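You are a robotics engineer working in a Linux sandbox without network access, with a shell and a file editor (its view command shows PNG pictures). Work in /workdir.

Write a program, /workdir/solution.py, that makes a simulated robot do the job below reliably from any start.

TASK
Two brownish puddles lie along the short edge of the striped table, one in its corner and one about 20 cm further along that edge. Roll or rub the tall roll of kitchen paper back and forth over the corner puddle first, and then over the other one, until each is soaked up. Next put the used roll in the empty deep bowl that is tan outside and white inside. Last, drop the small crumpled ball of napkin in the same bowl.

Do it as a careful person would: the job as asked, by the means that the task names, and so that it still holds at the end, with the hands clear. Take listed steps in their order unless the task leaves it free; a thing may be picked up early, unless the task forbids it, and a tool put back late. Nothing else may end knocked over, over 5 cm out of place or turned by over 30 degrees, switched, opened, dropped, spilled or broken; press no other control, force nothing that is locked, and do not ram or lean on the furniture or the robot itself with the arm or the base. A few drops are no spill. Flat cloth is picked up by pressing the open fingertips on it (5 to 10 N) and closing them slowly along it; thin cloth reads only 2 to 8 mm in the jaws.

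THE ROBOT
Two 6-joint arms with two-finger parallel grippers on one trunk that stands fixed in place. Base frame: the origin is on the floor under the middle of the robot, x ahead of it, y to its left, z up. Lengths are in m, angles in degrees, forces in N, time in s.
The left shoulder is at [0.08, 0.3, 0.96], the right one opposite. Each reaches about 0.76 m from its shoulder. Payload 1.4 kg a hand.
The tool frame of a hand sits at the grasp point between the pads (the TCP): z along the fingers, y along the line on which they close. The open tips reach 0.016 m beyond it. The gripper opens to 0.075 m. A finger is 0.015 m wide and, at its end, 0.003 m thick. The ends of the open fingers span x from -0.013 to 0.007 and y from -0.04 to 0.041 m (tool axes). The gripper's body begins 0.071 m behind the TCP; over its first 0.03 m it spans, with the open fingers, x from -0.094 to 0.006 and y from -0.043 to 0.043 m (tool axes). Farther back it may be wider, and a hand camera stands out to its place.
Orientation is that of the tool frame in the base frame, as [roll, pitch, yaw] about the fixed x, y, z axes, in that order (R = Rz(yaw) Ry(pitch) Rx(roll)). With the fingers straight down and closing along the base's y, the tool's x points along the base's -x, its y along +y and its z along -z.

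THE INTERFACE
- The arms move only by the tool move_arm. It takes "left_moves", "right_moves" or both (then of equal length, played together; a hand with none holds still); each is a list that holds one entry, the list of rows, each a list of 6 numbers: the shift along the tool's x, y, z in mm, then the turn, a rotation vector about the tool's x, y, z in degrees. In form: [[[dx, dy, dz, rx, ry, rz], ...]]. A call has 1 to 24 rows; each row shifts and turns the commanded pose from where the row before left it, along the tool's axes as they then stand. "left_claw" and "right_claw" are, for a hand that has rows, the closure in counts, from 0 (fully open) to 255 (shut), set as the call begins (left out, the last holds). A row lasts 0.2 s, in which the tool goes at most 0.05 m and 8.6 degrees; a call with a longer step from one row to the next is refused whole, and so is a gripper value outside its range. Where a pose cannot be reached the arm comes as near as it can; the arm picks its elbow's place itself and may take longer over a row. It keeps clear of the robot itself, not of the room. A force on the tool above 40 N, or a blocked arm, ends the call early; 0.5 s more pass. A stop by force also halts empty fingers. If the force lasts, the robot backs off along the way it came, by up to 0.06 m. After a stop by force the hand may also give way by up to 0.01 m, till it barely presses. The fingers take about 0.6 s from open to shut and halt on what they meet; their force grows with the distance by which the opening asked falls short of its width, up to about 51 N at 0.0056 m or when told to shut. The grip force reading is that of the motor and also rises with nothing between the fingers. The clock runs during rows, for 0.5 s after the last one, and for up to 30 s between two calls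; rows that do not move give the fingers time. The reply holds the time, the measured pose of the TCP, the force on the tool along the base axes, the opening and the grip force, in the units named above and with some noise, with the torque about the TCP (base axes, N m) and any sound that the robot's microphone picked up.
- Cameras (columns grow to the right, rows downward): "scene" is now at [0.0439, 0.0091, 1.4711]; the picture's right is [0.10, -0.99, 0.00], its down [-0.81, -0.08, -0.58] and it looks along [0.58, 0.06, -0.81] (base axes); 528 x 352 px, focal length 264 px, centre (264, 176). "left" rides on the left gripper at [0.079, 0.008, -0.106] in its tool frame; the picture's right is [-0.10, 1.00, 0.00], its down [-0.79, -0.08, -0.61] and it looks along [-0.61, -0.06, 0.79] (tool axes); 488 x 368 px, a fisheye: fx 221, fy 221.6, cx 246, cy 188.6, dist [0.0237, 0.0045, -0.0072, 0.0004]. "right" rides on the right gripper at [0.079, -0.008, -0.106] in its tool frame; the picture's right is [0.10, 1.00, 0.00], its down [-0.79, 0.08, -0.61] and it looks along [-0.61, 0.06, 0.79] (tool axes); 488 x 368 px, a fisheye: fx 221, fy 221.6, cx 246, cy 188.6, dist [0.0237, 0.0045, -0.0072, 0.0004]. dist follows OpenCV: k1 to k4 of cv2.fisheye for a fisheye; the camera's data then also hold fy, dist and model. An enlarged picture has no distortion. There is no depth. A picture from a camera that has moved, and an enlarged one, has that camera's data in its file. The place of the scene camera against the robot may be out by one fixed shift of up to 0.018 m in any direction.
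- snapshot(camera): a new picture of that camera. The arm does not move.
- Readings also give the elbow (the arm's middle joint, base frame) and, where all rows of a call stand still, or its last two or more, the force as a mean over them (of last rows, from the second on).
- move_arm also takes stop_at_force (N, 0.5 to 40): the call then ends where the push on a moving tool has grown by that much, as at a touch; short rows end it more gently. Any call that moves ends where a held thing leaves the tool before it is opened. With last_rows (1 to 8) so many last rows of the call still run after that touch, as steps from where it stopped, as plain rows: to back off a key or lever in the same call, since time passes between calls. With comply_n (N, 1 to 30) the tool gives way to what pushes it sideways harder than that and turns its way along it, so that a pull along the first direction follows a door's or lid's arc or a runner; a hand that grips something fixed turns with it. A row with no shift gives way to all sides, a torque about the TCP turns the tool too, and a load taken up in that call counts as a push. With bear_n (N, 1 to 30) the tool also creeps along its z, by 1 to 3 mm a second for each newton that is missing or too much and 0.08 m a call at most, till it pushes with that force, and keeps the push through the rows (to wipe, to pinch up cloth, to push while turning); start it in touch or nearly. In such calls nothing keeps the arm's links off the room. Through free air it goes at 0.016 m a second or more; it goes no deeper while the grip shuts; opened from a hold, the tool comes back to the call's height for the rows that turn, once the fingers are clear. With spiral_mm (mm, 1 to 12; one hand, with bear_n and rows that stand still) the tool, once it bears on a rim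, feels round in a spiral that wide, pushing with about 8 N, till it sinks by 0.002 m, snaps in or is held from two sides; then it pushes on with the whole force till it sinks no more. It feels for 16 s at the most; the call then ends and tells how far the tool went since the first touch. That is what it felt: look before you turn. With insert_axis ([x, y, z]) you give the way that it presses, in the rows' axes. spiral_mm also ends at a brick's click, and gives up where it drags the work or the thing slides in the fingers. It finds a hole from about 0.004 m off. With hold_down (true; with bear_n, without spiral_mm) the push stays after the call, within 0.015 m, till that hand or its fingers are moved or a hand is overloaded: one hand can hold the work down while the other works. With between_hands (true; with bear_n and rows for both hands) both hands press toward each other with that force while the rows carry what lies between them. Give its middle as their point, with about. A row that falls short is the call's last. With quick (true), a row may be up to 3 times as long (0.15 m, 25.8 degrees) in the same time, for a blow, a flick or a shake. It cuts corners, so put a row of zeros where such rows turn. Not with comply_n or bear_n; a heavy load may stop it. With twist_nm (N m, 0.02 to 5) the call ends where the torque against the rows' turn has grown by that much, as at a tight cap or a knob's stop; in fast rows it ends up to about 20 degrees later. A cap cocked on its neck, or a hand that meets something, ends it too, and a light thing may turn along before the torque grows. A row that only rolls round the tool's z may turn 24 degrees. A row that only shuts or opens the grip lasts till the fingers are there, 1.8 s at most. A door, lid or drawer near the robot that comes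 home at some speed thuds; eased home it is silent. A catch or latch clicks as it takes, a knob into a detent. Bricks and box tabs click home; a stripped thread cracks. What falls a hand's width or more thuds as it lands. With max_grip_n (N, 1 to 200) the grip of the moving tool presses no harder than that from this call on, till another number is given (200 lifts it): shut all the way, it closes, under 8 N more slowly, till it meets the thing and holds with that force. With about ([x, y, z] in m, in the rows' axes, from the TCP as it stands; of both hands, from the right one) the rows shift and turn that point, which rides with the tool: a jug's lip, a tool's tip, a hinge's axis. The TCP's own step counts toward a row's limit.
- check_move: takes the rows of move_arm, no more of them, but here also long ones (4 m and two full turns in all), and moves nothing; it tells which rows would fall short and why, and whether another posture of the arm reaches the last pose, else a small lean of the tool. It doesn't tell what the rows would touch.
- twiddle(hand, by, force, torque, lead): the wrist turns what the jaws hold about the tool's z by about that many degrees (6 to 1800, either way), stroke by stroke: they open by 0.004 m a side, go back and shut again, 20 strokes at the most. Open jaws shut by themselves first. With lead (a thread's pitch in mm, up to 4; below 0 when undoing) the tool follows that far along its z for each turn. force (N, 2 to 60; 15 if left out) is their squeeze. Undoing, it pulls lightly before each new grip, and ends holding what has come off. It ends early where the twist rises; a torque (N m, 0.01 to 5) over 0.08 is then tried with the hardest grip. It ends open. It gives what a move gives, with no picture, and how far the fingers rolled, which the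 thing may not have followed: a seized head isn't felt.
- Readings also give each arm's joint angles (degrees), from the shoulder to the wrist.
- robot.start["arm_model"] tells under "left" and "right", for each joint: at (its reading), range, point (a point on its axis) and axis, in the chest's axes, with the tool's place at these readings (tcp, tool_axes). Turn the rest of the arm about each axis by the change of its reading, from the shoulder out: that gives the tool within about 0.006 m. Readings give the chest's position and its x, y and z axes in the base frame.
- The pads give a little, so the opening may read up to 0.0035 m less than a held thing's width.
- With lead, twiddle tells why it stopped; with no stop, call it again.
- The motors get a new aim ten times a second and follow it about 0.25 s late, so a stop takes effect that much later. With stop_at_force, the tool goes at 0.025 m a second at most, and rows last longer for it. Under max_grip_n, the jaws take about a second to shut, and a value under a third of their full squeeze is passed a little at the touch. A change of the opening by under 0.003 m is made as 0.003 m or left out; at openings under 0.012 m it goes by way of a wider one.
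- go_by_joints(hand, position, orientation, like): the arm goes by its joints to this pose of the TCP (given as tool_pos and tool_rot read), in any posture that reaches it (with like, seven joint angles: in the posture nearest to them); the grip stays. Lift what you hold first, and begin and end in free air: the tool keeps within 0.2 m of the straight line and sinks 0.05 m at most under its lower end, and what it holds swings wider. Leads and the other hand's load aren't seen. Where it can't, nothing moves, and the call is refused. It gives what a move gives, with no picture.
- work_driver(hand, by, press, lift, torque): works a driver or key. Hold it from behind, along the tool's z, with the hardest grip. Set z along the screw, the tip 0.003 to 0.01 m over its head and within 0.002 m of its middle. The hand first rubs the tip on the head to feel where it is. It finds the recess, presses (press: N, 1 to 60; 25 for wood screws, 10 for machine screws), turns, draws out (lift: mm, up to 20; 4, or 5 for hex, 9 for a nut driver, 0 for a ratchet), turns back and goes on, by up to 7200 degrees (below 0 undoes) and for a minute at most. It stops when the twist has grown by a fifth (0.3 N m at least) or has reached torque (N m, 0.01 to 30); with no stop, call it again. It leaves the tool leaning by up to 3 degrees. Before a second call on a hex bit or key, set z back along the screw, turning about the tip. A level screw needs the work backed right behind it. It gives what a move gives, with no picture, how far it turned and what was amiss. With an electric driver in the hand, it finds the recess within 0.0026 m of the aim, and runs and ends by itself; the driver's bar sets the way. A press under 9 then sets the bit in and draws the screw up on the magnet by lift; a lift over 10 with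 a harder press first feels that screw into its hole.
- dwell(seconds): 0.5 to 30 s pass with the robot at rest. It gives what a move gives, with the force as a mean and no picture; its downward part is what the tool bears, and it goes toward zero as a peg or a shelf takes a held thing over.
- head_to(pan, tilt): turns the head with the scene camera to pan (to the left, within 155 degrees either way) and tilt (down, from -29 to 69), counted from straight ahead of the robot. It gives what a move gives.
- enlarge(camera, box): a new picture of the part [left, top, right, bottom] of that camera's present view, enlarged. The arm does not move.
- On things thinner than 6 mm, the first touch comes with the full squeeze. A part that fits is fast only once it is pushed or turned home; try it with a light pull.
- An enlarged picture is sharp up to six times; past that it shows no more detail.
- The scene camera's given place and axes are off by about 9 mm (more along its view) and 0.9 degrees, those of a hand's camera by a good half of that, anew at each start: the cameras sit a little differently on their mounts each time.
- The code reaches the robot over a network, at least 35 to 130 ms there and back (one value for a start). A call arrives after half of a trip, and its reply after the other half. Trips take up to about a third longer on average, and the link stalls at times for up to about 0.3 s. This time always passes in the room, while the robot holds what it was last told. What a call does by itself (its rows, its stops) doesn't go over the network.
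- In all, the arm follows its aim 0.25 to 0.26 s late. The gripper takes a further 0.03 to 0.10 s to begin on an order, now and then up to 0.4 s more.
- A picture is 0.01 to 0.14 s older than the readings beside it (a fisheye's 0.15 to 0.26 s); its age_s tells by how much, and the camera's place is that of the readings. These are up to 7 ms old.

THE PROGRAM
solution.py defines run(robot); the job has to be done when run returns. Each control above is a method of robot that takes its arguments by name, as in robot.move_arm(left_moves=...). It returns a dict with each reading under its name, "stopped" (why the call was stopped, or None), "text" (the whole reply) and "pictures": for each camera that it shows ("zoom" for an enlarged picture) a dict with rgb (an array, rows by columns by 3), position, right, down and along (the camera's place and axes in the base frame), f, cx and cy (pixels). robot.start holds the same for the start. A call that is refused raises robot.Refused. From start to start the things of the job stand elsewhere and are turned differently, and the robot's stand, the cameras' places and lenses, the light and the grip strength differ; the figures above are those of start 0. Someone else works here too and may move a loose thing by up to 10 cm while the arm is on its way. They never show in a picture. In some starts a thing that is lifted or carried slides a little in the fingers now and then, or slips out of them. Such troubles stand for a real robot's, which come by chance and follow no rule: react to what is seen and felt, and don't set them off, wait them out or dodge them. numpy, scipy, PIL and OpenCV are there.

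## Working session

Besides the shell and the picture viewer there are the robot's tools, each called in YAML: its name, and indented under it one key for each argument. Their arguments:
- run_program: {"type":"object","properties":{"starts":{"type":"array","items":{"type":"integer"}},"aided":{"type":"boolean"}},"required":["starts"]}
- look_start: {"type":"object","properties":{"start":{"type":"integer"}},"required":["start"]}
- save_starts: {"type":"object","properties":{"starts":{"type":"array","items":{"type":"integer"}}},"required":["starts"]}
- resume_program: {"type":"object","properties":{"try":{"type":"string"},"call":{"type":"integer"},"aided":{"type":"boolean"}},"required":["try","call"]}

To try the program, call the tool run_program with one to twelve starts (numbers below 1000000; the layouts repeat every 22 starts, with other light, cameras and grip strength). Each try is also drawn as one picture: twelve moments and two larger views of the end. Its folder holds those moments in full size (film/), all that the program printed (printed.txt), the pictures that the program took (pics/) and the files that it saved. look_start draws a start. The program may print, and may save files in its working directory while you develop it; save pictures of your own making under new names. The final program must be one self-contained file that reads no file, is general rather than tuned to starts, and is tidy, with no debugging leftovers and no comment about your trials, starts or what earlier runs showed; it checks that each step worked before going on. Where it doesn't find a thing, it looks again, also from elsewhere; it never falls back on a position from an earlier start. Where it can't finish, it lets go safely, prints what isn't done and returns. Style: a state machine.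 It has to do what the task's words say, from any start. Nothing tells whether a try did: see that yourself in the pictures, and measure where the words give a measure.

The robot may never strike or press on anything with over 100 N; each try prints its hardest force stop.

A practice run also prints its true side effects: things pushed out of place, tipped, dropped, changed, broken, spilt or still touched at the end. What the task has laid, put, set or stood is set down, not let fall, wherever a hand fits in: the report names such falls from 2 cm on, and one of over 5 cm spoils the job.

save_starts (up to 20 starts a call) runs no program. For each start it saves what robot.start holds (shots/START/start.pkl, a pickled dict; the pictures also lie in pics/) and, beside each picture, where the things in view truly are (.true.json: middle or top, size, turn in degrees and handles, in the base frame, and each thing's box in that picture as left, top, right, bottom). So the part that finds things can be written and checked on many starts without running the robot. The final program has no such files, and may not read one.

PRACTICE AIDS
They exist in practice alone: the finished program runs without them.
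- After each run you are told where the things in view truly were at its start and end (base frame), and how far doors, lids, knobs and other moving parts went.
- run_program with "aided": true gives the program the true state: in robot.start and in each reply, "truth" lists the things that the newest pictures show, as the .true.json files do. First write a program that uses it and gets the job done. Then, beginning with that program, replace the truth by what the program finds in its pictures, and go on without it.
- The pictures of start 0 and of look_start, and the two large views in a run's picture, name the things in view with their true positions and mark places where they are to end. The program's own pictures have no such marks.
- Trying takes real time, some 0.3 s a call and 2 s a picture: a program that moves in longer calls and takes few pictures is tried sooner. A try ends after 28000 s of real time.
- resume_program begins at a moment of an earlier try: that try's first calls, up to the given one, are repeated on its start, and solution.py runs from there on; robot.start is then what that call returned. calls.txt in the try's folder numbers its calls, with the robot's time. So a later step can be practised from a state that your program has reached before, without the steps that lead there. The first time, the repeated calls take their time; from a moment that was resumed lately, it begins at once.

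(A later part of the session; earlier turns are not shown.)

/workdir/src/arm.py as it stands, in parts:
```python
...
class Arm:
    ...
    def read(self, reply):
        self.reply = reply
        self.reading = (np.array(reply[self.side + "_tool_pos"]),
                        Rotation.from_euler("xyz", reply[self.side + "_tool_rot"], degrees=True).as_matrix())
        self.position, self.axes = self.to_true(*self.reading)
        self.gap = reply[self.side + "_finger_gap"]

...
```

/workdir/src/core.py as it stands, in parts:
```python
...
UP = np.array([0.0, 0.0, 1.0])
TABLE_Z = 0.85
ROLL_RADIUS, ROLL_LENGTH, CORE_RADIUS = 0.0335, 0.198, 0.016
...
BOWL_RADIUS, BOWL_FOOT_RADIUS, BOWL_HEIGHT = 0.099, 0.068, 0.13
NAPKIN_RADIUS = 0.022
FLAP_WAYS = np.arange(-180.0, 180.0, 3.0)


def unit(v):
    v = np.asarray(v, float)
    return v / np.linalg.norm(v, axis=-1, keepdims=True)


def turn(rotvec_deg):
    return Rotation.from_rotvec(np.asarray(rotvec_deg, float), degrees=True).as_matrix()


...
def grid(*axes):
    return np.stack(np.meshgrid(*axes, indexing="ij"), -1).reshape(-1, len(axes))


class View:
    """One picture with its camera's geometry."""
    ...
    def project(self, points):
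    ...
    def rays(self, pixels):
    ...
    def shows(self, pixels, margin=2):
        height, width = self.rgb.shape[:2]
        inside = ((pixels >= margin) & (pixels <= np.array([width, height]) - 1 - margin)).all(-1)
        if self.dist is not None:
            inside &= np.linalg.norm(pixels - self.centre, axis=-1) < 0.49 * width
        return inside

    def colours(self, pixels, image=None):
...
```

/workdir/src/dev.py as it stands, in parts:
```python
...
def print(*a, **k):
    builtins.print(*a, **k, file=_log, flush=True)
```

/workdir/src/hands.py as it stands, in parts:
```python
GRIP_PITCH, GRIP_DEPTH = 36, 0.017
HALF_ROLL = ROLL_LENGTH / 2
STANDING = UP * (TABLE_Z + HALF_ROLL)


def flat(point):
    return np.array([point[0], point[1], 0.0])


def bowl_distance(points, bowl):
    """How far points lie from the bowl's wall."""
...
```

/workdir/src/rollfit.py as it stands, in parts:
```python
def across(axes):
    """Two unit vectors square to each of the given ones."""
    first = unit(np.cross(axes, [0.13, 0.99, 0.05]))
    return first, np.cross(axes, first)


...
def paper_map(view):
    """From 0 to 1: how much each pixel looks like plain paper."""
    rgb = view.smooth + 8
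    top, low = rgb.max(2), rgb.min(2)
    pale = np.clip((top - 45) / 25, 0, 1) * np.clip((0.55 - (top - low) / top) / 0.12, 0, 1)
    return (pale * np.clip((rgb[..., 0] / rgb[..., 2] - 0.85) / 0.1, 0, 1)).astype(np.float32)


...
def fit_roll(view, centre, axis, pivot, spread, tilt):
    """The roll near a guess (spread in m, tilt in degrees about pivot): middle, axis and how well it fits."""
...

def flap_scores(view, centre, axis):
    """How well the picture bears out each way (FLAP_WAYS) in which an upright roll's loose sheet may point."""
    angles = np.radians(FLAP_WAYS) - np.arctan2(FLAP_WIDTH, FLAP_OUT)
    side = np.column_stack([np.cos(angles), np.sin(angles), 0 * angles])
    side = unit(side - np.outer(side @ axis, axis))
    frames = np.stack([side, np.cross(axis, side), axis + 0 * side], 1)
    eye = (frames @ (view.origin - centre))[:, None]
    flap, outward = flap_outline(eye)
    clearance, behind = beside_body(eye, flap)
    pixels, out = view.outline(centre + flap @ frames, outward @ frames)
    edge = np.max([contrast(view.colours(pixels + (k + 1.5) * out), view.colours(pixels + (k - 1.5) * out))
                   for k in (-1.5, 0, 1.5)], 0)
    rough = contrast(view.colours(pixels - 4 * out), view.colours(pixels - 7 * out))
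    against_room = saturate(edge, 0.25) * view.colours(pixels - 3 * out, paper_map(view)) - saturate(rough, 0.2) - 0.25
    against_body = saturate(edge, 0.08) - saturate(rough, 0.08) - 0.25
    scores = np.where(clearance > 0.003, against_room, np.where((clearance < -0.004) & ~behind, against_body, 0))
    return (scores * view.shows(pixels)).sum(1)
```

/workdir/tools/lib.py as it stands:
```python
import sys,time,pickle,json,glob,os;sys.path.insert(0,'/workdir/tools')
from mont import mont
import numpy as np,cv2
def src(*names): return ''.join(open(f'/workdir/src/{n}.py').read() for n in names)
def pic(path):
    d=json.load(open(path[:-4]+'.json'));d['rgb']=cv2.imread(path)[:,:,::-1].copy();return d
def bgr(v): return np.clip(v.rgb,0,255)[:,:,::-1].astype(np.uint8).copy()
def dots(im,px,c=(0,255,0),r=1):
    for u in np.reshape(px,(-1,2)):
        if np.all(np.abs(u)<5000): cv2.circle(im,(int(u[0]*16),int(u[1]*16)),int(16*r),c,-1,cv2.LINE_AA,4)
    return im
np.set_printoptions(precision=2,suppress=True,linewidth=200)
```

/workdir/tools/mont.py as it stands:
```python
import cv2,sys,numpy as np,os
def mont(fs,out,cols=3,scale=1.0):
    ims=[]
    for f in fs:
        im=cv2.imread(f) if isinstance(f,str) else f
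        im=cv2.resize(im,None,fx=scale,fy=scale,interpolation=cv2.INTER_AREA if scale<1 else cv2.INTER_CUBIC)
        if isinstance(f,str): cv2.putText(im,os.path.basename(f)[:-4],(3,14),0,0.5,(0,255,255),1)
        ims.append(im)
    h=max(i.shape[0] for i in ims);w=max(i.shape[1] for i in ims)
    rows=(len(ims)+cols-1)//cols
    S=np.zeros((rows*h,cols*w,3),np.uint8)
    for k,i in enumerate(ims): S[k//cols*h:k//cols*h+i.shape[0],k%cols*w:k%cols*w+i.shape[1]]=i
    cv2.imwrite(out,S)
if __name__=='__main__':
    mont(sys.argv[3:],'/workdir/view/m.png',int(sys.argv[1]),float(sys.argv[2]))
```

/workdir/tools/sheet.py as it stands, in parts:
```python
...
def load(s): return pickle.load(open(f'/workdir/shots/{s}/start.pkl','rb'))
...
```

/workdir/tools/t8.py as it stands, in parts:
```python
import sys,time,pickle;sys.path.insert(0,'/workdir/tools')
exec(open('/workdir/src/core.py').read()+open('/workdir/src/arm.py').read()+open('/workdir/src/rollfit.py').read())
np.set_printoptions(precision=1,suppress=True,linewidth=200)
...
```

```bash
cd /workdir; ls runs/016_start0/pics/*.png | tr '\n' ' ' | sed 's/runs.016_start0.pics.//g'; python3 tools/mont.py 3 1 $(ls runs/016_start0/pics/*zoom.png) $(ls runs/016_start10/pics/*zoom.png); cat runs/016_start10/log.txt | cut -c1-170 | sed 's/ rot=\[[^]]*\]//; s/ F=\[[^]]*\]//; s/n roll //; s/  */ /g; s/ z \[[^]]*\]//' | tail -24
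```

```text
000_left.png 000_right.png 000_scene.png 006_left.png 009_left.png 015_left.png 019_left.png 051_left.png 055_left.png 071_left.png 104_left.png 105_scene.png 106_zoom.png 121_scene.png 136_scene.png 151_scene.png 154_left.png 161_left.png 176_scene.png 177_zoom.png 178_scene.png 179_zoom.png  true napkin [0.645, 0.041, 0.87] tilt 0 yaw 168.0 in hand [167. -9.1 48.5]
 true [0.663, 0.047, 0.959] tilt 15 yaw -109.0 in hand [73.2 3.1 43.7]
 true napkin [0.629, 0.048, 0.87] tilt 0 yaw 164.0 in hand [167.6 -9.1 48.1]
napkin [0.624 0.049 0.87 ] margin 0.013
over bowl t=183 p=[ 0.468 -0.136 1.195] err=[-3.9 -0.4 -4.5] gap=0.0527 gf=48.0 
 true [0.495, -0.133, 1.114] tilt 25 yaw -120.0 in hand [72.5 -4.1 45.1]
in bowl t=186 p=[ 0.536 -0.133 1.054] err=[-3.7 0.8 -1.4] gap=0.0527 gf=48.2 
 true [0.564, -0.127, 0.972] tilt 25 yaw -120.0 in hand [74.2 -1.4 43.9]
touched t=191 p=[ 0.538 -0.135 1.037] err=[-1.8 -0.6 6. ] gap=0.0527 gf=47.7 
 true [0.568, -0.13, 0.956] tilt 26 yaw -120.0 in hand [73.8 -1.3 44.7]
 true l bowl [0.582, -0.14, 0.915] tilt 0 yaw -82.0 in hand [106.9 -12.5 72.2]
 true [0.558, -0.123, 0.954] tilt 33 yaw -110.0 in hand [143.5 -18.6 52.1]
 true l bowl [0.582, -0.14, 0.915] tilt 0 yaw -82.0 in hand [171.5 -29.6 90.6]
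pinch 0.013 [0.624 0.049 0.876] 42.0
 true napkin [0.624, 0.049, 0.87] tilt 0 yaw 165.0 in hand [ 3.3 0.3 -0.1]
shut t=212 p=[0.627 0.047 0.873] err=[ 1.8 -2.5 6. ] gap=0.0246 gf=50.7 
 true napkin [0.626, 0.048, 0.87] tilt 2 yaw 165.0 in hand [2.7 0.7 1.1]
pinched True
drop [0.007 0.033 0.165] 19.999999999999996 0.04067826149616145 0.004335850777613559
over bowl t=217 p=[ 0.597 -0.095 1.085] err=[-0.6 2.6 4.7] gap=0.024 gf=48.9 
 true napkin [0.597, -0.093, 1.081] tilt 22 yaw 151.0 in hand [3.6 1.7 0.7]
 true napkin [0.618, -0.088, 0.927] tilt 13 yaw 154.0 in hand [144. 19.1 64.6]
 true [0.558, -0.127, 0.954] tilt 33 yaw -111.0 in hand [127.6 -47.8 31.5]
 true l bowl [0.582, -0.14, 0.915] tilt 0 yaw -82.0 in hand [155.1 -44. 70.1]
```

View /workdir/view/m.png

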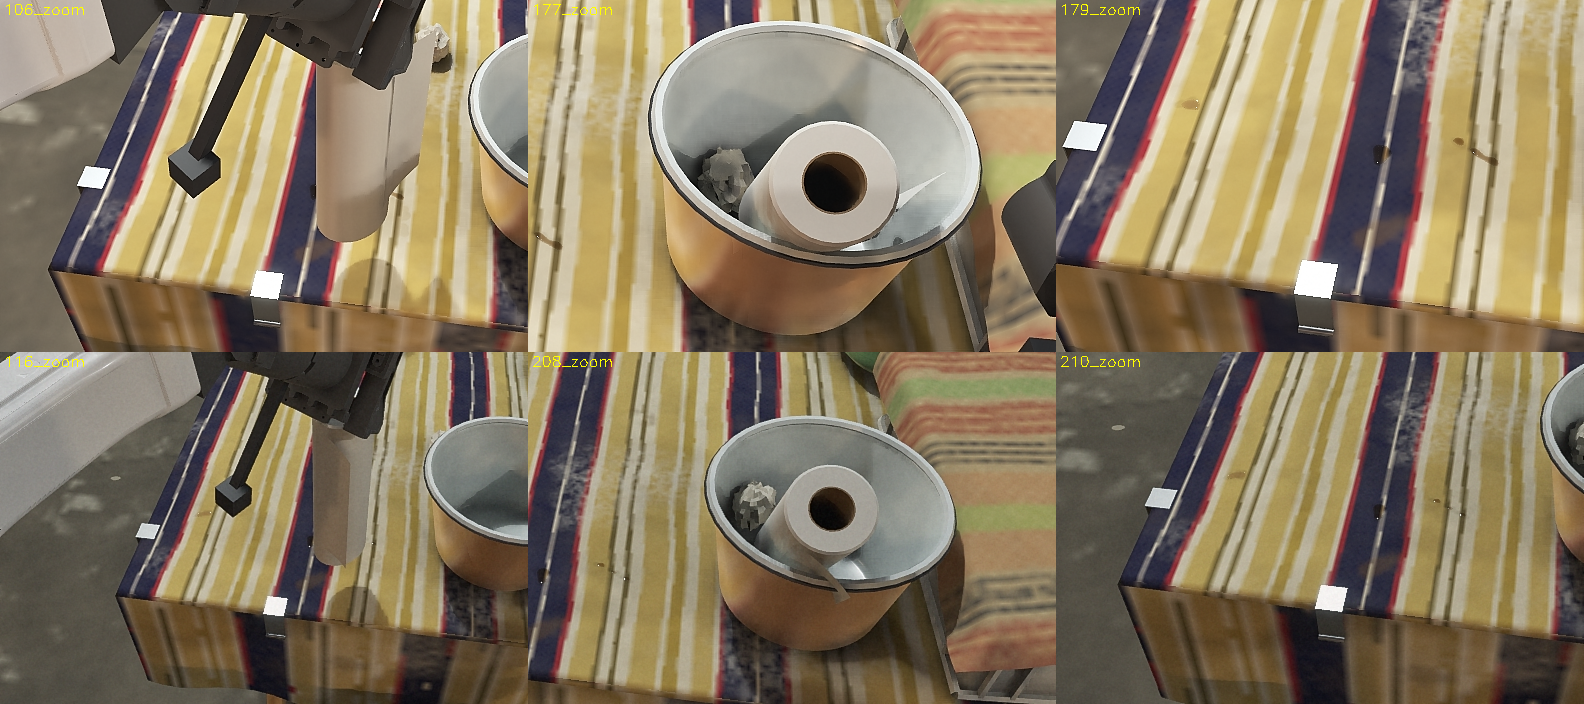

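```bash
cd /workdir; python3 - <<'E'
import sys;sys.path.insert(0,'tools')
from lib import *
exec(src('core'))
ims=[]
for s in range(11):
    d=pickle.load(open(f'runs/006_start{s}/data.pkl','rb'))
    if s==0: print({k:(type(v).__name__, (list(v.keys())[:12] if isinstance(v,dict) else len(v))) for k,v in d.items()})
    w=d['wide']; w=w if 'rgb' in w else w['pictures']['zoom']
    print(s,w['f'],np.round(w['position'],3))
    if s<9: ims.append(bgr(View(w)))
mont(ims,'view/m.png',3,1)
E
```

```text
Traceback (most recent call last):
  File "<stdin>", line 7, in <module>
TypeError: object of type 'int' has no len()
```

View /workdir/view/m.png

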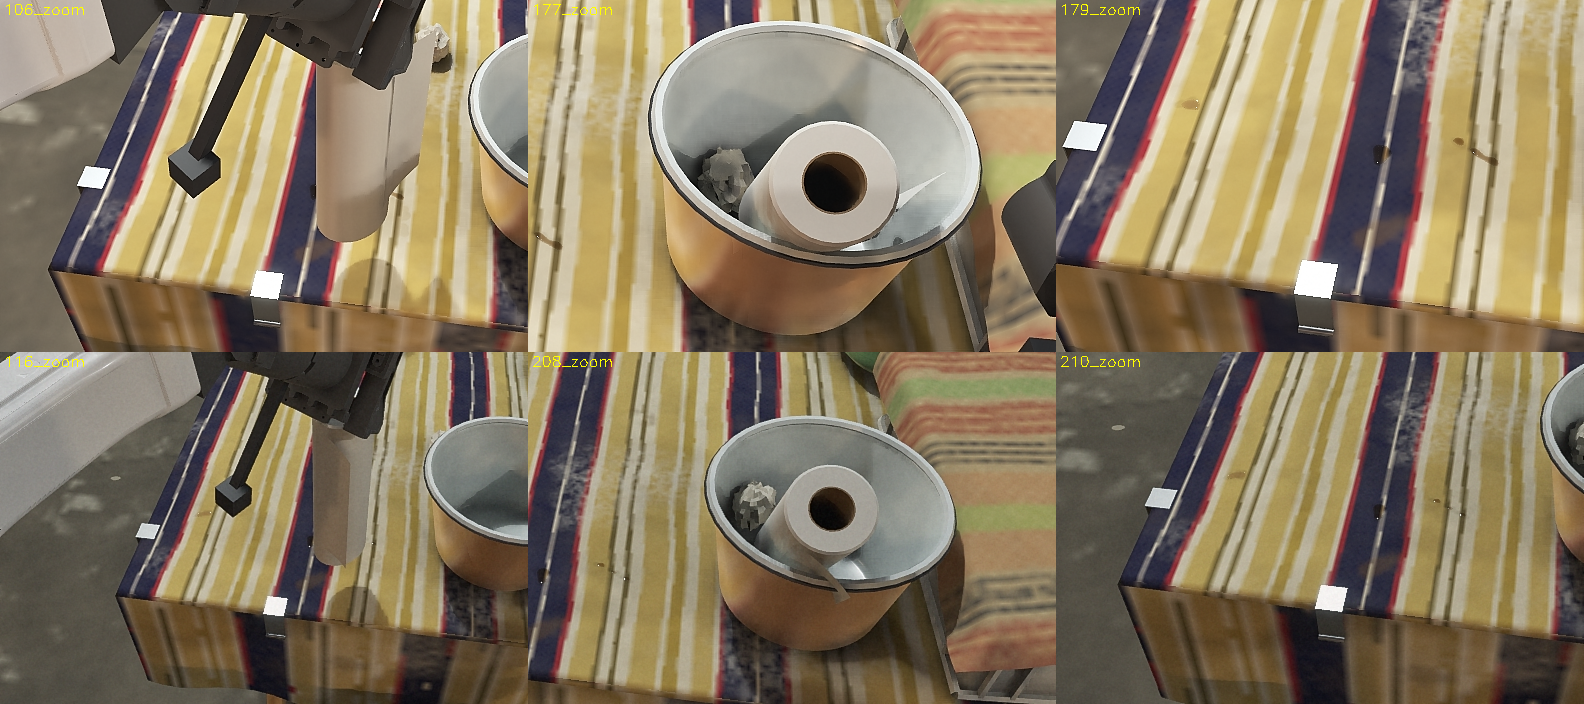

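```bash
cd /workdir; python3 - <<'E'
import sys;sys.path.insert(0,'tools')
from lib import *
exec(src('core'))
ims=[]
for s in range(11):
    d=pickle.load(open(f'runs/006_start{s}/data.pkl','rb'))
    if s==0: print({k:(type(v).__name__, (list(v.keys())[:12] if isinstance(v,dict) else '')) for k,v in d.items()})
    w=d['wide']; w=w if 'rgb' in w else w['pictures']['zoom']
    print(s,w['f'],np.round(w['position'],3))
    if s<9: ims.append(bgr(View(w)))
mont(ims,'view/m.png',3,1)
E
```

```text
{'truth': ('dict', ['kitchen roll', 'enamel bowl', 'crumpled napkin', 'dough crate', 'dough crate lid', 'striped cloth']), 'start': ('dict', ['stopped', 'text', 'time_s', 'left_tool_pos', 'left_tool_rot', 'left_ft_force', 'left_ft_torque', 'left_finger_gap', 'left_finger_force', 'left_joint angles', 'left_elbow', 'right_tool_pos']), 'scene': ('dict', ['position', 'right', 'down', 'along', 'f', 'cx', 'cy', 'age_s', 'rgb']), 'wide': ('dict', ['position', 'right', 'down', 'along', 'f', 'cx', 'cy', 'age_s', 'rgb']), 'roll': ('dict', ['position', 'right', 'down', 'along', 'f', 'cx', 'cy', 'age_s', 'rgb']), 'napkin': ('dict', ['position', 'right', 'down', 'along', 'f', 'cx', 'cy', 'age_s', 'rgb']), 'bowl': ('dict', ['position', 'right', 'down', 'along', 'f', 'cx', 'cy', 'age_s', 'rgb']), 'puddles': ('dict', ['position', 'right', 'down', 'along', 'f', 'cx', 'cy', 'age_s', 'rgb']), 'hand': ('list', ''), 'pitch': ('int', '')}
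0 501.2 [0.05 0.01 1.48]
1 384.4 [0.05 0.01 1.48]
2 465.1 [0.05 0.01 1.48]
3 427.0 [0.05 0.01 1.48]
4 387.5 [0.05 0.01 1.48]
5 437.9 [0.05 0.01 1.48]
6 426.1 [0.05 0.01 1.48]
7 501.5 [0.05 0.01 1.48]
8 388.1 [0.05 0.01 1.48]
9 422.3 [0.05 0.01 1.48]
10 395.9 [0.05 0.01 1.48]
```

View /workdir/view/m.png

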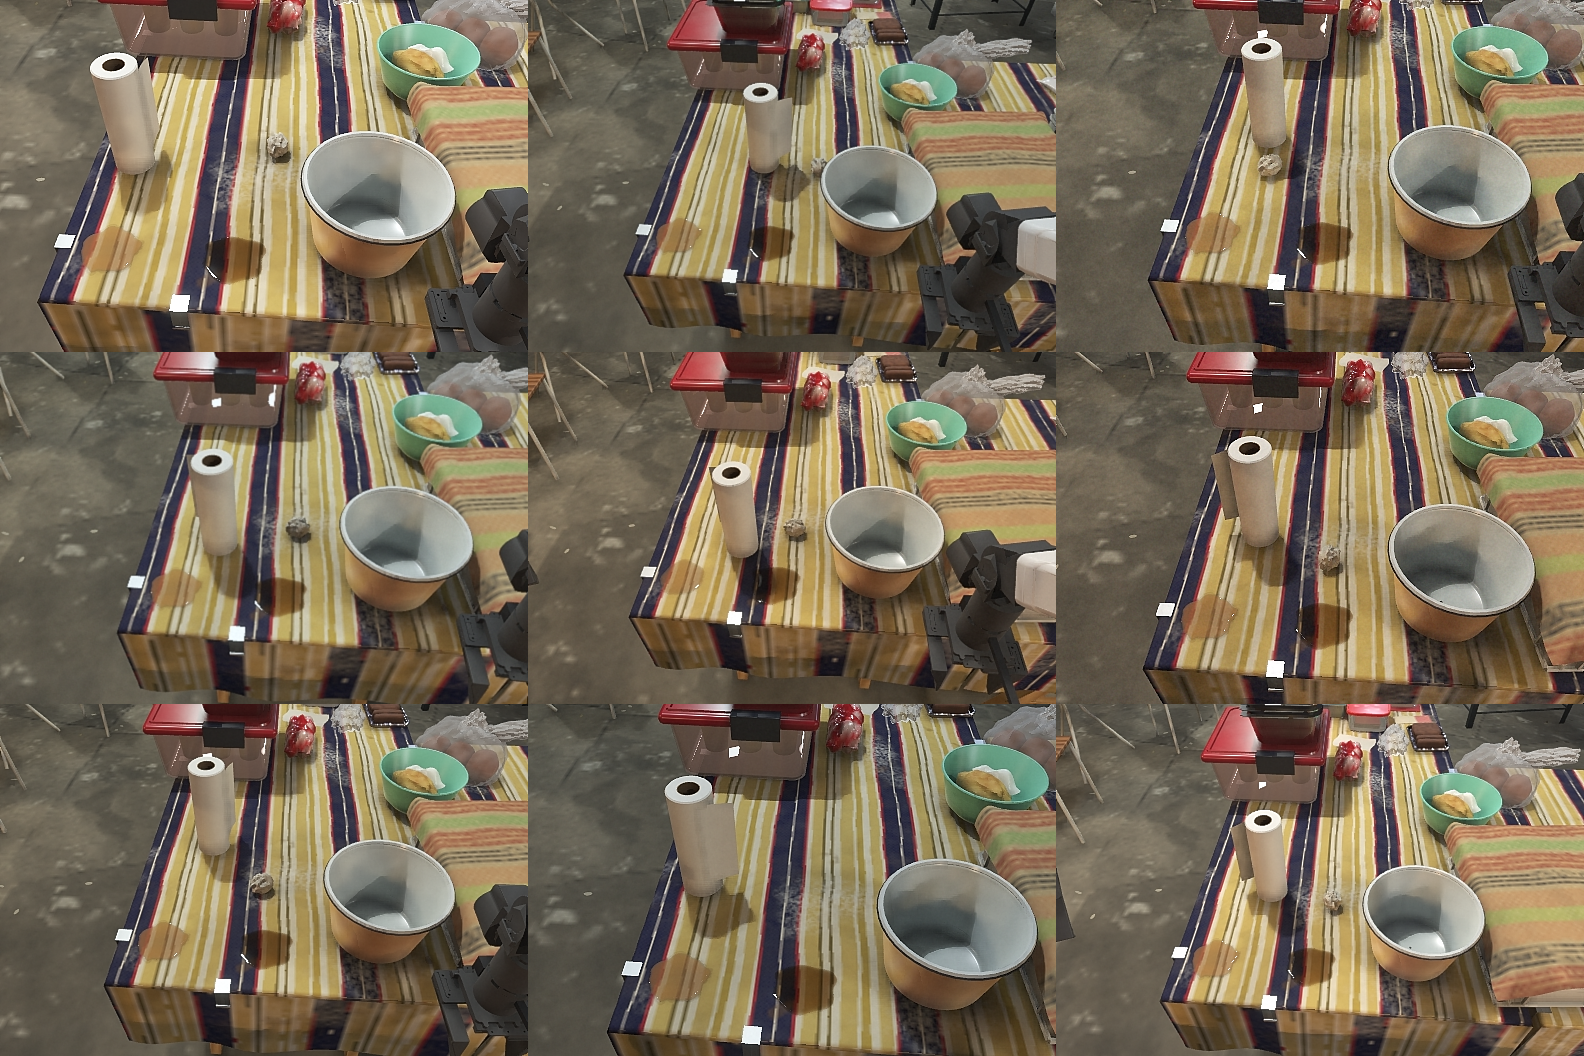

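```bash
cd /workdir; cat > tools/p1.py <<'E'
from lib import *
exec(src('core'))
ims=[]
for s in (0,4,7,10):
    d=pickle.load(open(f'runs/006_start{s}/data.pkl','rb'))
    v=View(d['wide']); b=d['truth']['enamel bowl']['centre']
    X,Y=np.meshgrid(np.arange(b[0]+0.25,b[0]-0.2,-0.0015),np.arange(b[1]+0.5,b[1]+0.03,-0.0015),indexing='ij')
    P=np.stack([X,Y,0*X+TABLE_Z],-1); im=v.colours(v.project(P))
    L=np.log(im+5); gr=L[...,1]-L[...,0]; bg=L[...,2]-L[...,1]
    c=gr-0.17*bg
    ims+= [im[:,:,::-1].clip(0,255).astype(np.uint8), cv2.applyColorMap(np.clip(128+c*600,0,255).astype(np.uint8),cv2.COLORMAP_JET), cv2.applyColorMap(np.clip((L[...,0]-3.5)*120,0,255).astype(np.uint8),cv2.COLORMAP_JET)]
mont(ims,'view/m.png',6,0.9)
E
python3 tools/p1.py
```

```text
(no output)
```

View /workdir/view/m.png

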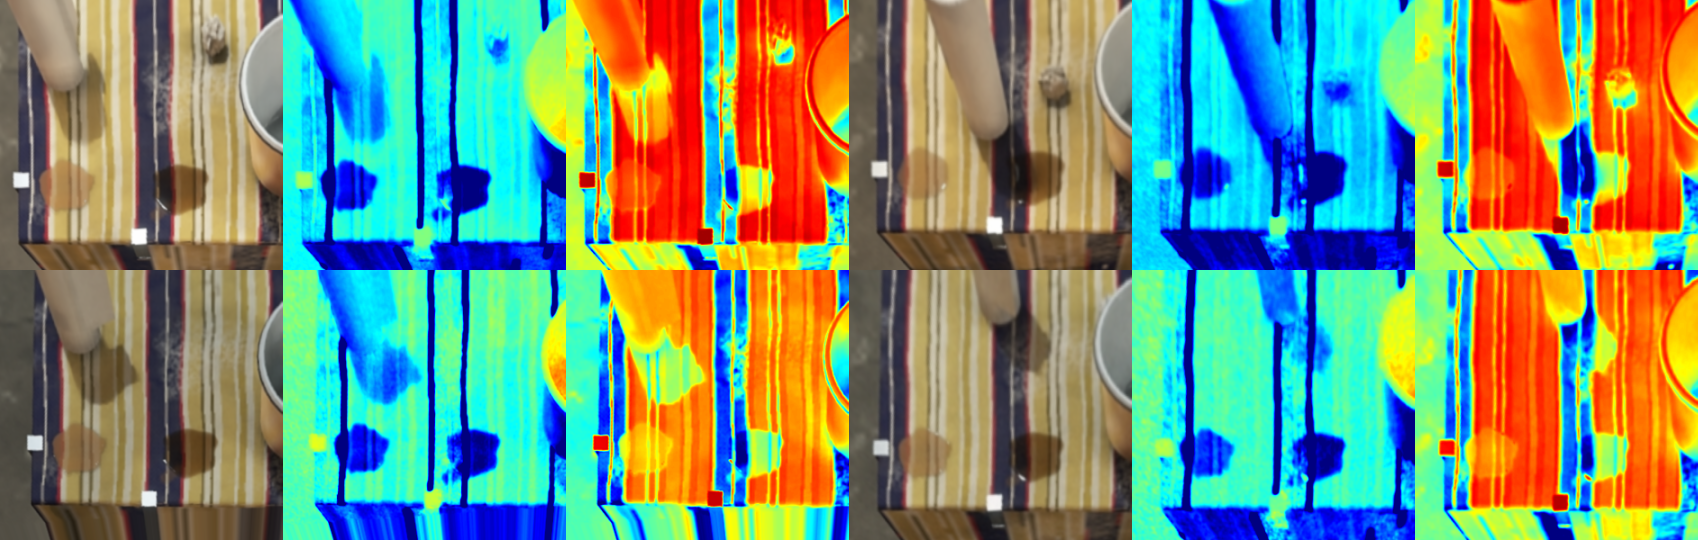

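```bash
cd /workdir; cat > tools/p2.py <<'E'
from lib import *
exec(src('core'))
d=pickle.load(open(f'runs/006_start0/data.pkl','rb'))
ims=[]
for v in (View(d['puddles']),View(pic('runs/016_start0/pics/179_zoom.png'))):
    b=d['truth']['enamel bowl']['centre']
    X,Y=np.meshgrid(np.arange(b[0]+0.02,b[0]-0.17,-0.0004),np.arange(b[1]+0.47,b[1]+0.09,-0.0004),indexing='ij')
    P=np.stack([X,Y,0*X+TABLE_Z],-1); im=v.colours(v.project(P),v.rgb)
    ims.append(im[:,:,::-1].clip(0,255).astype(np.uint8))
mont(ims,'view/m.png',2,0.85)
E
python3 tools/p2.py
```

```text
(no output)
```

View /workdir/view/m.png

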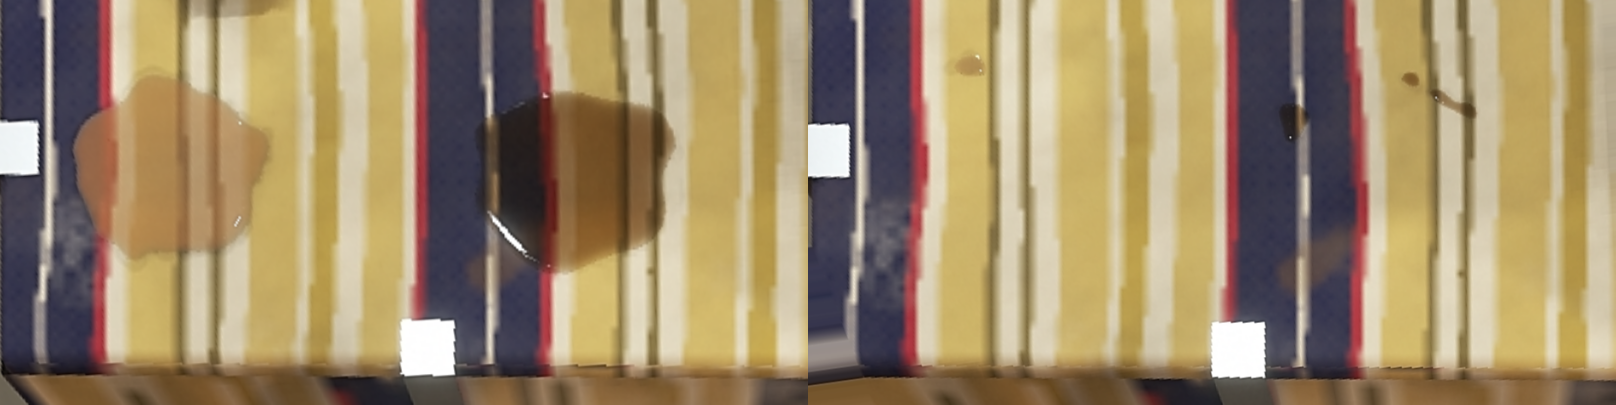

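```bash
cd /workdir; cat > tools/p3.py <<'E'
from lib import *
exec(src('core'))
ims=[]
for s in range(11):
    d=pickle.load(open(f'runs/006_start{s}/data.pkl','rb'))
    v=View(d['napkin']); n=np.array(d['truth']['crumpled napkin']['centre']); u=v.project(n)
    k=v.focal[0]/np.linalg.norm(n-v.origin)*0.07
    ims.append(cv2.resize(cv2.getRectSubPix(bgr(v),(int(2*k),int(2*k)),tuple(u)),(160,160)))
mont(ims,'view/a.png',11,1)
mont(['runs/016_start0/pics/104_left.png','runs/016_start0/pics/154_left.png','runs/016_start0/pics/161_left.png', glob.glob('runs/016_start10/pics/11*_left.png')[0]],'view/b.png',4,0.9)
a=cv2.imread('view/a.png');b=cv2.imread('view/b.png');w=max(a.shape[1],b.shape[1])
cv2.imwrite('view/m.png',np.vstack([np.pad(i,((0,0),(0,w-i.shape[1]),(0,0))) for i in (a,b)]))
E
python3 tools/p3.py
```

```text
(no output)
```

View /workdir/view/m.png

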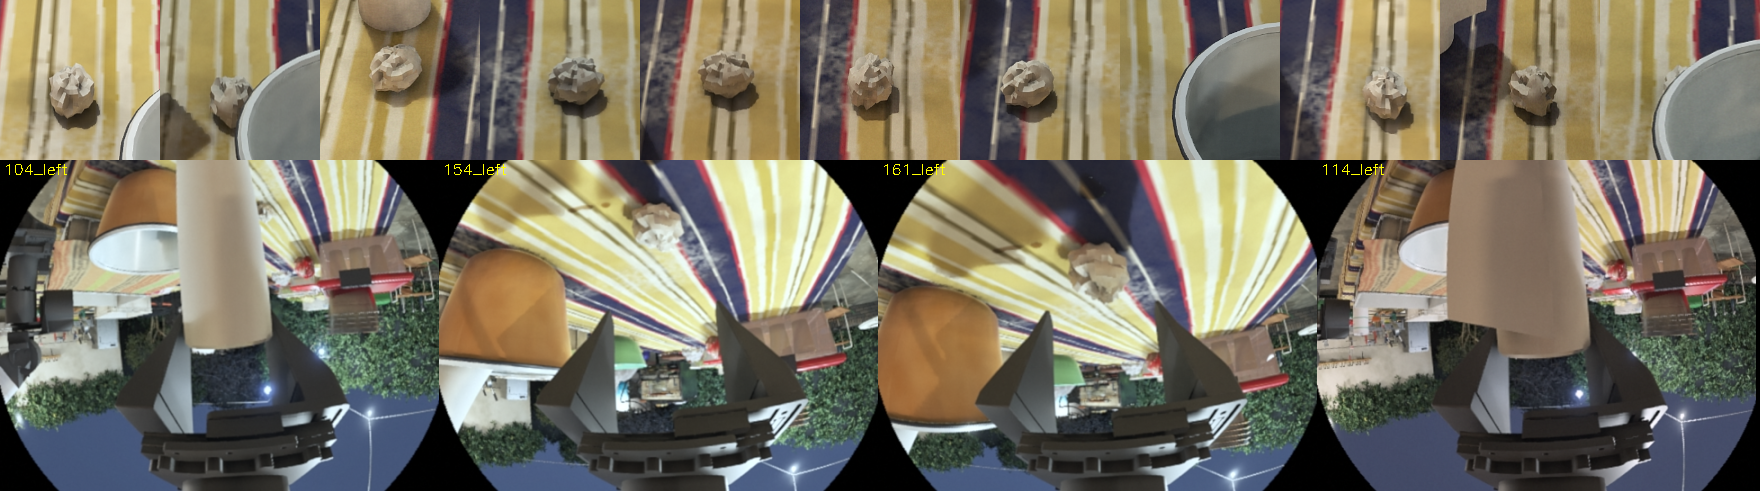

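```bash
cd /workdir; cat > src/find.py <<'E'


def ring(radii, count, z=0.0):
    angles = np.arange(count) * 2 * np.pi / count
    return np.array([[r * np.cos(a), r * np.sin(a), z] for r in radii for a in angles])


def ramp(value, start, end):
    return np.clip((value - start) / (end - start), 0, 1).astype(np.float32)


def places(low, high, step, heights=(TABLE_Z,)):
    return grid(np.arange(low[0], high[0], step), np.arange(low[1], high[1], step), heights)


def mean_at(view, image, centres, offsets):
    """The mean of an image over a pattern of points about each of many places."""
    pixels = view.project((centres[:, None] + offsets).astype(np.float32))
    return (view.colours(pixels, image) * view.shows(pixels)).mean(1)


def covered(view, solids):
    """An image that is 1 where convex things, each given by points, stand in the picture."""
    mask = np.zeros(view.rgb.shape[:2], np.uint8)
    for points in solids:
        ahead = points[(points - view.origin) @ view.axes[:, 2] > 0.02]
        if len(ahead) > 2:
            cv2.fillConvexPoly(mask, cv2.convexHull(np.clip(view.project(ahead), -9999, 9999).astype(np.int32)), 1)
    return mask.astype(np.float32)


def bowl_solid(bowl):
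    return flat(bowl) + np.vstack([ring([BOWL_FOOT_RADIUS + 0.005], 24, TABLE_Z),
                                   ring([BOWL_RADIUS + 0.005], 24, TABLE_Z + BOWL_HEIGHT)])


def roll_solid(centre, axis):
    circle = ring([ROLL_RADIUS + 0.005], 16)[:, :2] @ np.array(across(axis))
    return np.vstack([centre + circle + axis * along for along in np.linspace(-1.04, 1.04, 7) * HALF_ROLL])


def find_bowl(view, low, high):
    """The bowl that is tan outside and white inside: the middle of its foot, and how well it fits."""
    red, green, blue = np.moveaxis(view.smooth + 8, 2, 0)
    white = ramp(np.maximum(red, green) / blue, 1.42, 1.25) * ramp(blue / red, 1.4, 1.25) * ramp(green, 40, 60)
    tan = ramp(red / green, 1.2, 1.32) * ramp(green / blue, 1.1, 1.3)
    facing = unit(flat(view.origin) - flat((np.array(low) + high) / 2))
    wall = np.array([turn([0, 0, angle]) @ facing * (BOWL_FOOT_RADIUS + 0.24 * z) + z * UP
                     for angle in (-40, -20, 0, 20, 40) for z in (0.02, 0.04, 0.06)])

    def score(feet, width):
        return (mean_at(view, white, feet, ring([BOWL_RADIUS - width], 40, BOWL_HEIGHT))
                - mean_at(view, white, feet, ring([BOWL_RADIUS + width], 40, BOWL_HEIGHT)))

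    feet = places(low, high, 0.008)
    coarse = (score(feet, 0.014) + mean_at(view, tan, feet, wall)
              + mean_at(view, white, feet, ring([0.03, 0.06], 8, BOWL_HEIGHT))) / 3
    feet = feet[np.argmax(coarse)] + grid(*[np.arange(-0.014, 0.0141, 0.001)] * 2, [0])
    fine = score(feet, 0.003) + score(feet, 0.006)
    return feet[fine >= np.quantile(fine, 0.98)].mean(0), float(coarse.max())


def find_standing_roll(view, low, high):
    """The likeliest middle of an upright roll: a pale ring about a dark core, over a pale body."""
    paper, light = paper_map(view), np.log(view.smooth[..., 1] + 10)
    centres = places(low, high, 0.005, [STANDING[2]])
    body = np.vstack([ring([0.022], 4, z) for z in (-0.07, -0.035, 0, 0.035)])
    top, core = ring([0.025], 12, HALF_ROLL), ring([0.006], 4, HALF_ROLL)
    hole = mean_at(view, light, centres, top) - mean_at(view, light, centres, core)
    score = mean_at(view, paper, centres, top) * mean_at(view, paper, centres, body) * np.minimum(hole, 1.5)
    return centres[np.argmax(score)], float(score.max())


class Chart:
    """A picture redrawn as a map of the table, rows along the stripes' length."""

    def __init__(self, view, low, high, step, solids=(), z=TABLE_Z):
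        xs, ys = np.arange(low[0], high[0], step), np.arange(low[1], high[1], step)
        self.step, self.points = step, grid(xs, ys, [z]).reshape(len(xs), len(ys), 3)
        pixels = view.project(self.points)
        self.log = np.log(view.colours(pixels) + 5)
        self.seen = view.shows(pixels) & (view.colours(pixels, covered(view, solids)) < 0.5)
        red, green, blue = np.moveaxis(self.log, 2, 0)
        self.brown = red - green + 0.17 * (blue - green) + 0.07 * red

    def disc(self, outer, inner=0.0):
        count = int(outer / self.step)
        distance = np.hypot(*np.mgrid[-count:count + 1, -count:count + 1]) * self.step
        return ((distance <= outer) & (distance >= inner)).astype(np.float32)

    def mean(self, image, weight, kernel):
        """The weighted mean of an image under a kernel, and the share of the kernel that had weight."""
        total, share = (cv2.filter2D(part.astype(np.float32), -1, kernel / kernel.sum(), borderType=cv2.BORDER_CONSTANT)
                        for part in (image * weight, weight))
        return total / np.maximum(share, 1e-3), share

    def bright(self):
        """Where the map shows the pale stripes, wet or dry, and not the navy ones or their red seams."""
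        red, green, blue = np.moveaxis(self.log, 2, 0)
        pale = (green - blue > 0.04) & (green > np.quantile(green, 0.8) - 1.35)
        return self.seen & (cv2.erode(pale.astype(np.uint8), np.ones((1, int(0.007 / self.step) | 1))) > 0)


def find_puddles(view, low, high, solids):
    """The two puddles, the corner one first, and how well the weaker one shows."""
    chart = Chart(view, low, high, 0.002, solids)
    bright = chart.bright()
    dry = np.median(chart.brown[bright])
    wet = ramp(chart.brown - dry, 0.04, 0.09)
    inner, shown = chart.mean(wet, bright, chart.disc(0.044))
    rim = chart.disc(0.07, 0.05)
    outer, around = chart.mean(wet, bright, rim)
    score = (inner - 1.5 * outer) * ramp(shown, 0.2, 0.45) * ramp(around, 0.2, 0.4)
    first = np.unravel_index(np.argmax(score), score.shape)
    apart = np.abs(chart.points - chart.points[first])
    beside = score * (apart[..., 0] < 0.05) * (np.abs(apart[..., 1] - 0.2) < 0.06)
    second = np.unravel_index(np.argmax(beside), score.shape)
    return sorted([chart.points[first], chart.points[second]], key=lambda point: -point[1]), float(beside[second])
E
python3 - <<'E'
import re
h=open('/workdir/src/hands.py').read();c=open('/workdir/src/core.py').read()
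h=h.replace('''HALF_ROLL = ROLL_LENGTH / 2
STANDING = UP * (TABLE_Z + HALF_ROLL)


def flat(point):
    return np.array([point[0], point[1], 0.0])
''','')
c=c.replace("FLAP_WAYS = np.arange(-180.0, 180.0, 3.0)\n","HALF_ROLL = ROLL_LENGTH / 2\nSTANDING = UP * (TABLE_Z + HALF_ROLL)\n").replace('''def turn(rotvec_deg)''','''def flat(point):
    return np.array([point[0], point[1], 0.0])


def turn(rotvec_deg)''')
open('/workdir/src/hands.py','w').write(h);open('/workdir/src/core.py','w').write(c)
r=open('/workdir/src/rollfit.py').read()
open('/workdir/src/rollfit_old.py','w').write(r)
r=r[:r.index('\n\ndef flap_scores')].replace('ROLL_LENGTH / 2','HALF_ROLL')
open('/workdir/src/rollfit.py','w').write(r)
E
cat > tools/p4.py <<'E'
from lib import *
exec(src('core','rollfit','find'))
for s in range(11):
    d=pickle.load(open(f'runs/006_start{s}/data.pkl','rb')); T=d['truth']
    v=View(d['wide']); b=np.array(T['enamel bowl']['centre']); r=np.array(T['kitchen roll']['centre'])
    t=time.time()
    R,qr=find_standing_roll(v,(0.38,-0.25),(0.92,0.42))
    z=View(d['roll']); c,ax,q=fit_roll(z,R,UP,R,0.015,0.7)
    shift=r-c; v.origin=v.origin+shift
    B,qb=find_bowl(v,(0.36,-0.4),(0.8,0.15))
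    P,qp=find_puddles(v,(0.28,-0.25),(0.8,0.42),[bowl_solid(B),roll_solid(r,UP)])
    print(s,'roll',((R-r)*1000).round(),round(qr,2),'fit',round(q,2),'shift',(shift*1000).round(),'bowl',((B-b)[:2]*1000).round(),round(qb,2),'pud',((P[0]-b)[:2]*1000).round(),((P[1]-b)[:2]*1000).round(),round(qp,2),round(time.time()-t,1))
E
python3 tools/p4.py
```

```text
0 roll [-9.  6.  0.] 1.5 fit 0.41 shift [ 19.  -6. -11.] bowl [-5. -1.] 0.9 pud [-50. 384.] [-50. 198.] 0.87 0.9
1 roll [-29.   1.   0.] 1.5 fit 0.36 shift [19. -4.  1.] bowl [0. 1.] 0.89 pud [-48. 386.] [-48. 198.] 0.82 0.8
2 roll [17.  3.  0.] 1.5 fit 0.45 shift [-10.  -3. -11.] bowl [-13.   3.] 0.92 pud [-52. 386.] [-54. 200.] 0.85 0.7
3 roll [  1. -13.   0.] 1.5 fit 0.3 shift [  8.  13. -12.] bowl [-5.  3.] 0.89 pud [-50. 384.] [-50. 196.] 0.87 0.8
4 roll [ 4. -2.  0.] 1.5 fit 0.37 shift [-2.  4. -8.] bowl [-6.  4.] 0.92 pud [-48. 388.] [-50. 194.] 0.79 0.7
5 roll [ 5. 11.  0.] 1.5 fit 0.4 shift [ 15.  -8. -21.] bowl [-7. -1.] 0.95 pud [-52. 380.] [-52. 194.] 0.86 0.7
6 roll [-1.  5.  0.] 1.5 fit 0.33 shift [  5. -11.  -6.] bowl [-5. -0.] 0.91 pud [-52. 382.] [-52. 196.] 0.84 0.8
7 roll [-10. -14.   0.] 1.5 fit 0.42 shift [-5. 11.  6.] bowl [-8.  3.] 0.91 pud [-50. 386.] [-54. 200.] 0.89 0.7
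8 roll [-23. -28.   0.] 1.5 fit 0.45 shift [-1. 22. 14.] bowl [-6. -0.] 0.87 pud [-50. 386.] [-50. 196.] 0.83 0.7
9 roll [-20. -20.   0.] 1.5 fit 0.4 shift [-4. 14. 12.] bowl [-1.  7.] 0.95 pud [-44. 388.] [-48. 200.] 0.84 0.7
10 roll [-13. -11.   0.] 1.5 fit 0.42 shift [13.  7. -2.] bowl [1. 4.] 0.89 pud [-44. 390.] [-46. 200.] 0.82 0.7
```

```bash
cd /workdir; cat > src/napkin.py <<'E'


def find_napkin(view, centres, solids):
    """The likeliest of these places for the crumpled ball, and how well it fits.

    The ball is paper-coloured and breaks the stripes, which elsewhere run on unchanged."""
    middle = centres.mean(0)
    sight = unit(middle - view.origin)
    face = np.array(across(sight)) * NAPKIN_RADIUS
    size = np.linalg.norm(view.project(middle + face[0]) - view.project(middle))
    height, width = view.rgb.shape[:2]
    pixels = grid(np.arange(height), np.arange(width))[:, ::-1].reshape(height, width, 2).astype(np.float32)
    along = unit(view.project(view.origin + view.rays(pixels) + [0.01, 0, 0]) - pixels) * max(size / 12, 1)
    log = np.log(cv2.GaussianBlur(view.rgb, (0, 0), max(size / 20, 0.8)) + 10)
    crinkle = ramp(np.abs(view.colours(pixels + along, log) - view.colours(pixels - along, log)).mean(2), 0.02, 0.12)
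    crinkle = cv2.GaussianBlur(crinkle, (0, 0), size / 8)
    red, green, blue = np.moveaxis(log, 2, 0)
    paper = ramp(2 * green - red - blue, 0.3, 0.17) * ramp(red - blue, -0.05, 0.05) * ramp(red - green, 0.35, 0.25)
    free = 1 - covered(view, solids)
    inner, outer = ring([0.25, 0.55, 0.85], 12)[:, :2] @ face, ring([1.3, 1.7], 20)[:, :2] @ face

    def mean(image, pattern):
        return mean_at(view, image * free, centres, pattern) / np.maximum(mean_at(view, free, centres, pattern), 0.6)

    likeness = paper * (0.3 + crinkle)
    score = mean(paper, inner) * mean(likeness, inner) - mean(likeness, outer)
    find_napkin.maps = paper, crinkle  # DEBUG
    best = centres[np.argmax(score)]
    near = (score > 0.9 * score.max()) & (np.linalg.norm(centres - best, axis=1) < 0.02)
    return (centres[near].mean(0) if near.any() else best), float(score.max())
E
cat > tools/p5.py <<'E'
from lib import *
exec(src('core','rollfit','find','napkin'))
ims=[]
for s in range(11):
    d=pickle.load(open(f'runs/006_start{s}/data.pkl','rb')); T=d['truth']
    v=View(d['wide']); b=np.array(T['enamel bowl']['centre']); r=np.array(T['kitchen roll']['centre']); n=np.array(T['crumpled napkin']['centre'])
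    R,qr=find_standing_roll(v,(0.38,-0.25),(0.92,0.42))
    z=View(d['roll']); c,ax,q=fit_roll(z,R,UP,R,0.015,0.7)
    shift=r-c; o=f'{s} '
    for v in (View(d['wide']),View(d['napkin'])):
        v.origin=v.origin+shift;t=time.time()
        C=places(b[:2]+[-0.14,-0.1],b[:2]+[0.32,0.44],0.004,[0.87]); C=C[v.shows(v.project(C))]
        sol=[bowl_solid(b),roll_solid(r,UP)]
        N,q=find_napkin(v,C,sol)
        if s in(1,3,7,9): ims+=[(np.stack([find_napkin.maps[0],find_napkin.maps[1],0*find_napkin.maps[1]],-1)*255).astype(np.uint8)]
        N2,q2=find_napkin(v,C[np.linalg.norm(C-n,axis=1)>0.05],sol)
        o+=f'| {((N-n)[:2]*1000).round()} {q:.2f} next {q2:.2f} at {(N2-b)[:2]} '
    print(o,round(time.time()-t,1))
mont(ims,'view/m.png',4,0.8)
E
python3 tools/p5.py
```

```text
0 | [-17.   0.] 0.59 next 0.43 at [-0.09  0.05] | [-24.  -1.] 0.65 next 0.30 at [0.13 0.14]  0.3
1 | [-9. -1.] 0.72 next 0.50 at [0.1  0.22] | [-7.  0.] 0.74 next 0.46 at [0.1  0.22]  0.3
2 | [-6. -0.] 0.74 next 0.43 at [-0.11  0.05] | [-7.  1.] 0.78 next 0.33 at [0.13 0.15]  0.2
3 | [-16.  -2.] 0.60 next 0.43 at [-0.09  0.05] | [-18.  -2.] 0.70 next 0.25 at [0.05 0.16]  0.3
4 | [-8. -6.] 0.58 next 0.45 at [-0.14  0.03] | [-14.  -5.] 0.67 next 0.31 at [0.13 0.35]  0.3
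5 | [-10.  -8.] 0.43 next 0.38 at [-0.1   0.04] | [-11.  -7.] 0.51 next 0.28 at [-0.02  0.15]  0.2
6 | [-5.  4.] 0.64 next 0.40 at [-0.1   0.05] | [-13.  -2.] 0.68 next 0.27 at [-0.03  0.15]  0.3
7 | [-236.   -5.] 0.43 next 0.43 at [-0.1   0.05] | [-11. 110.] 0.26 next 0.26 at [0.12 0.16]  0.2
8 | [-22.  -3.] 0.58 next 0.45 at [-0.1   0.05] | [-22.  -3.] 0.69 next 0.38 at [0.16 0.35]  0.3
9 | [-201. -211.] 0.57 next 0.57 at [-0.09 -0.04] | [-13.  -1.] 0.53 next 0.41 at [0.1  0.23]  0.3
10 | [-257. -112.] 0.49 next 0.49 at [-0.09 -0.04] | [-57. 154.] 0.42 next 0.42 at [0.11 0.23]  0.4
```

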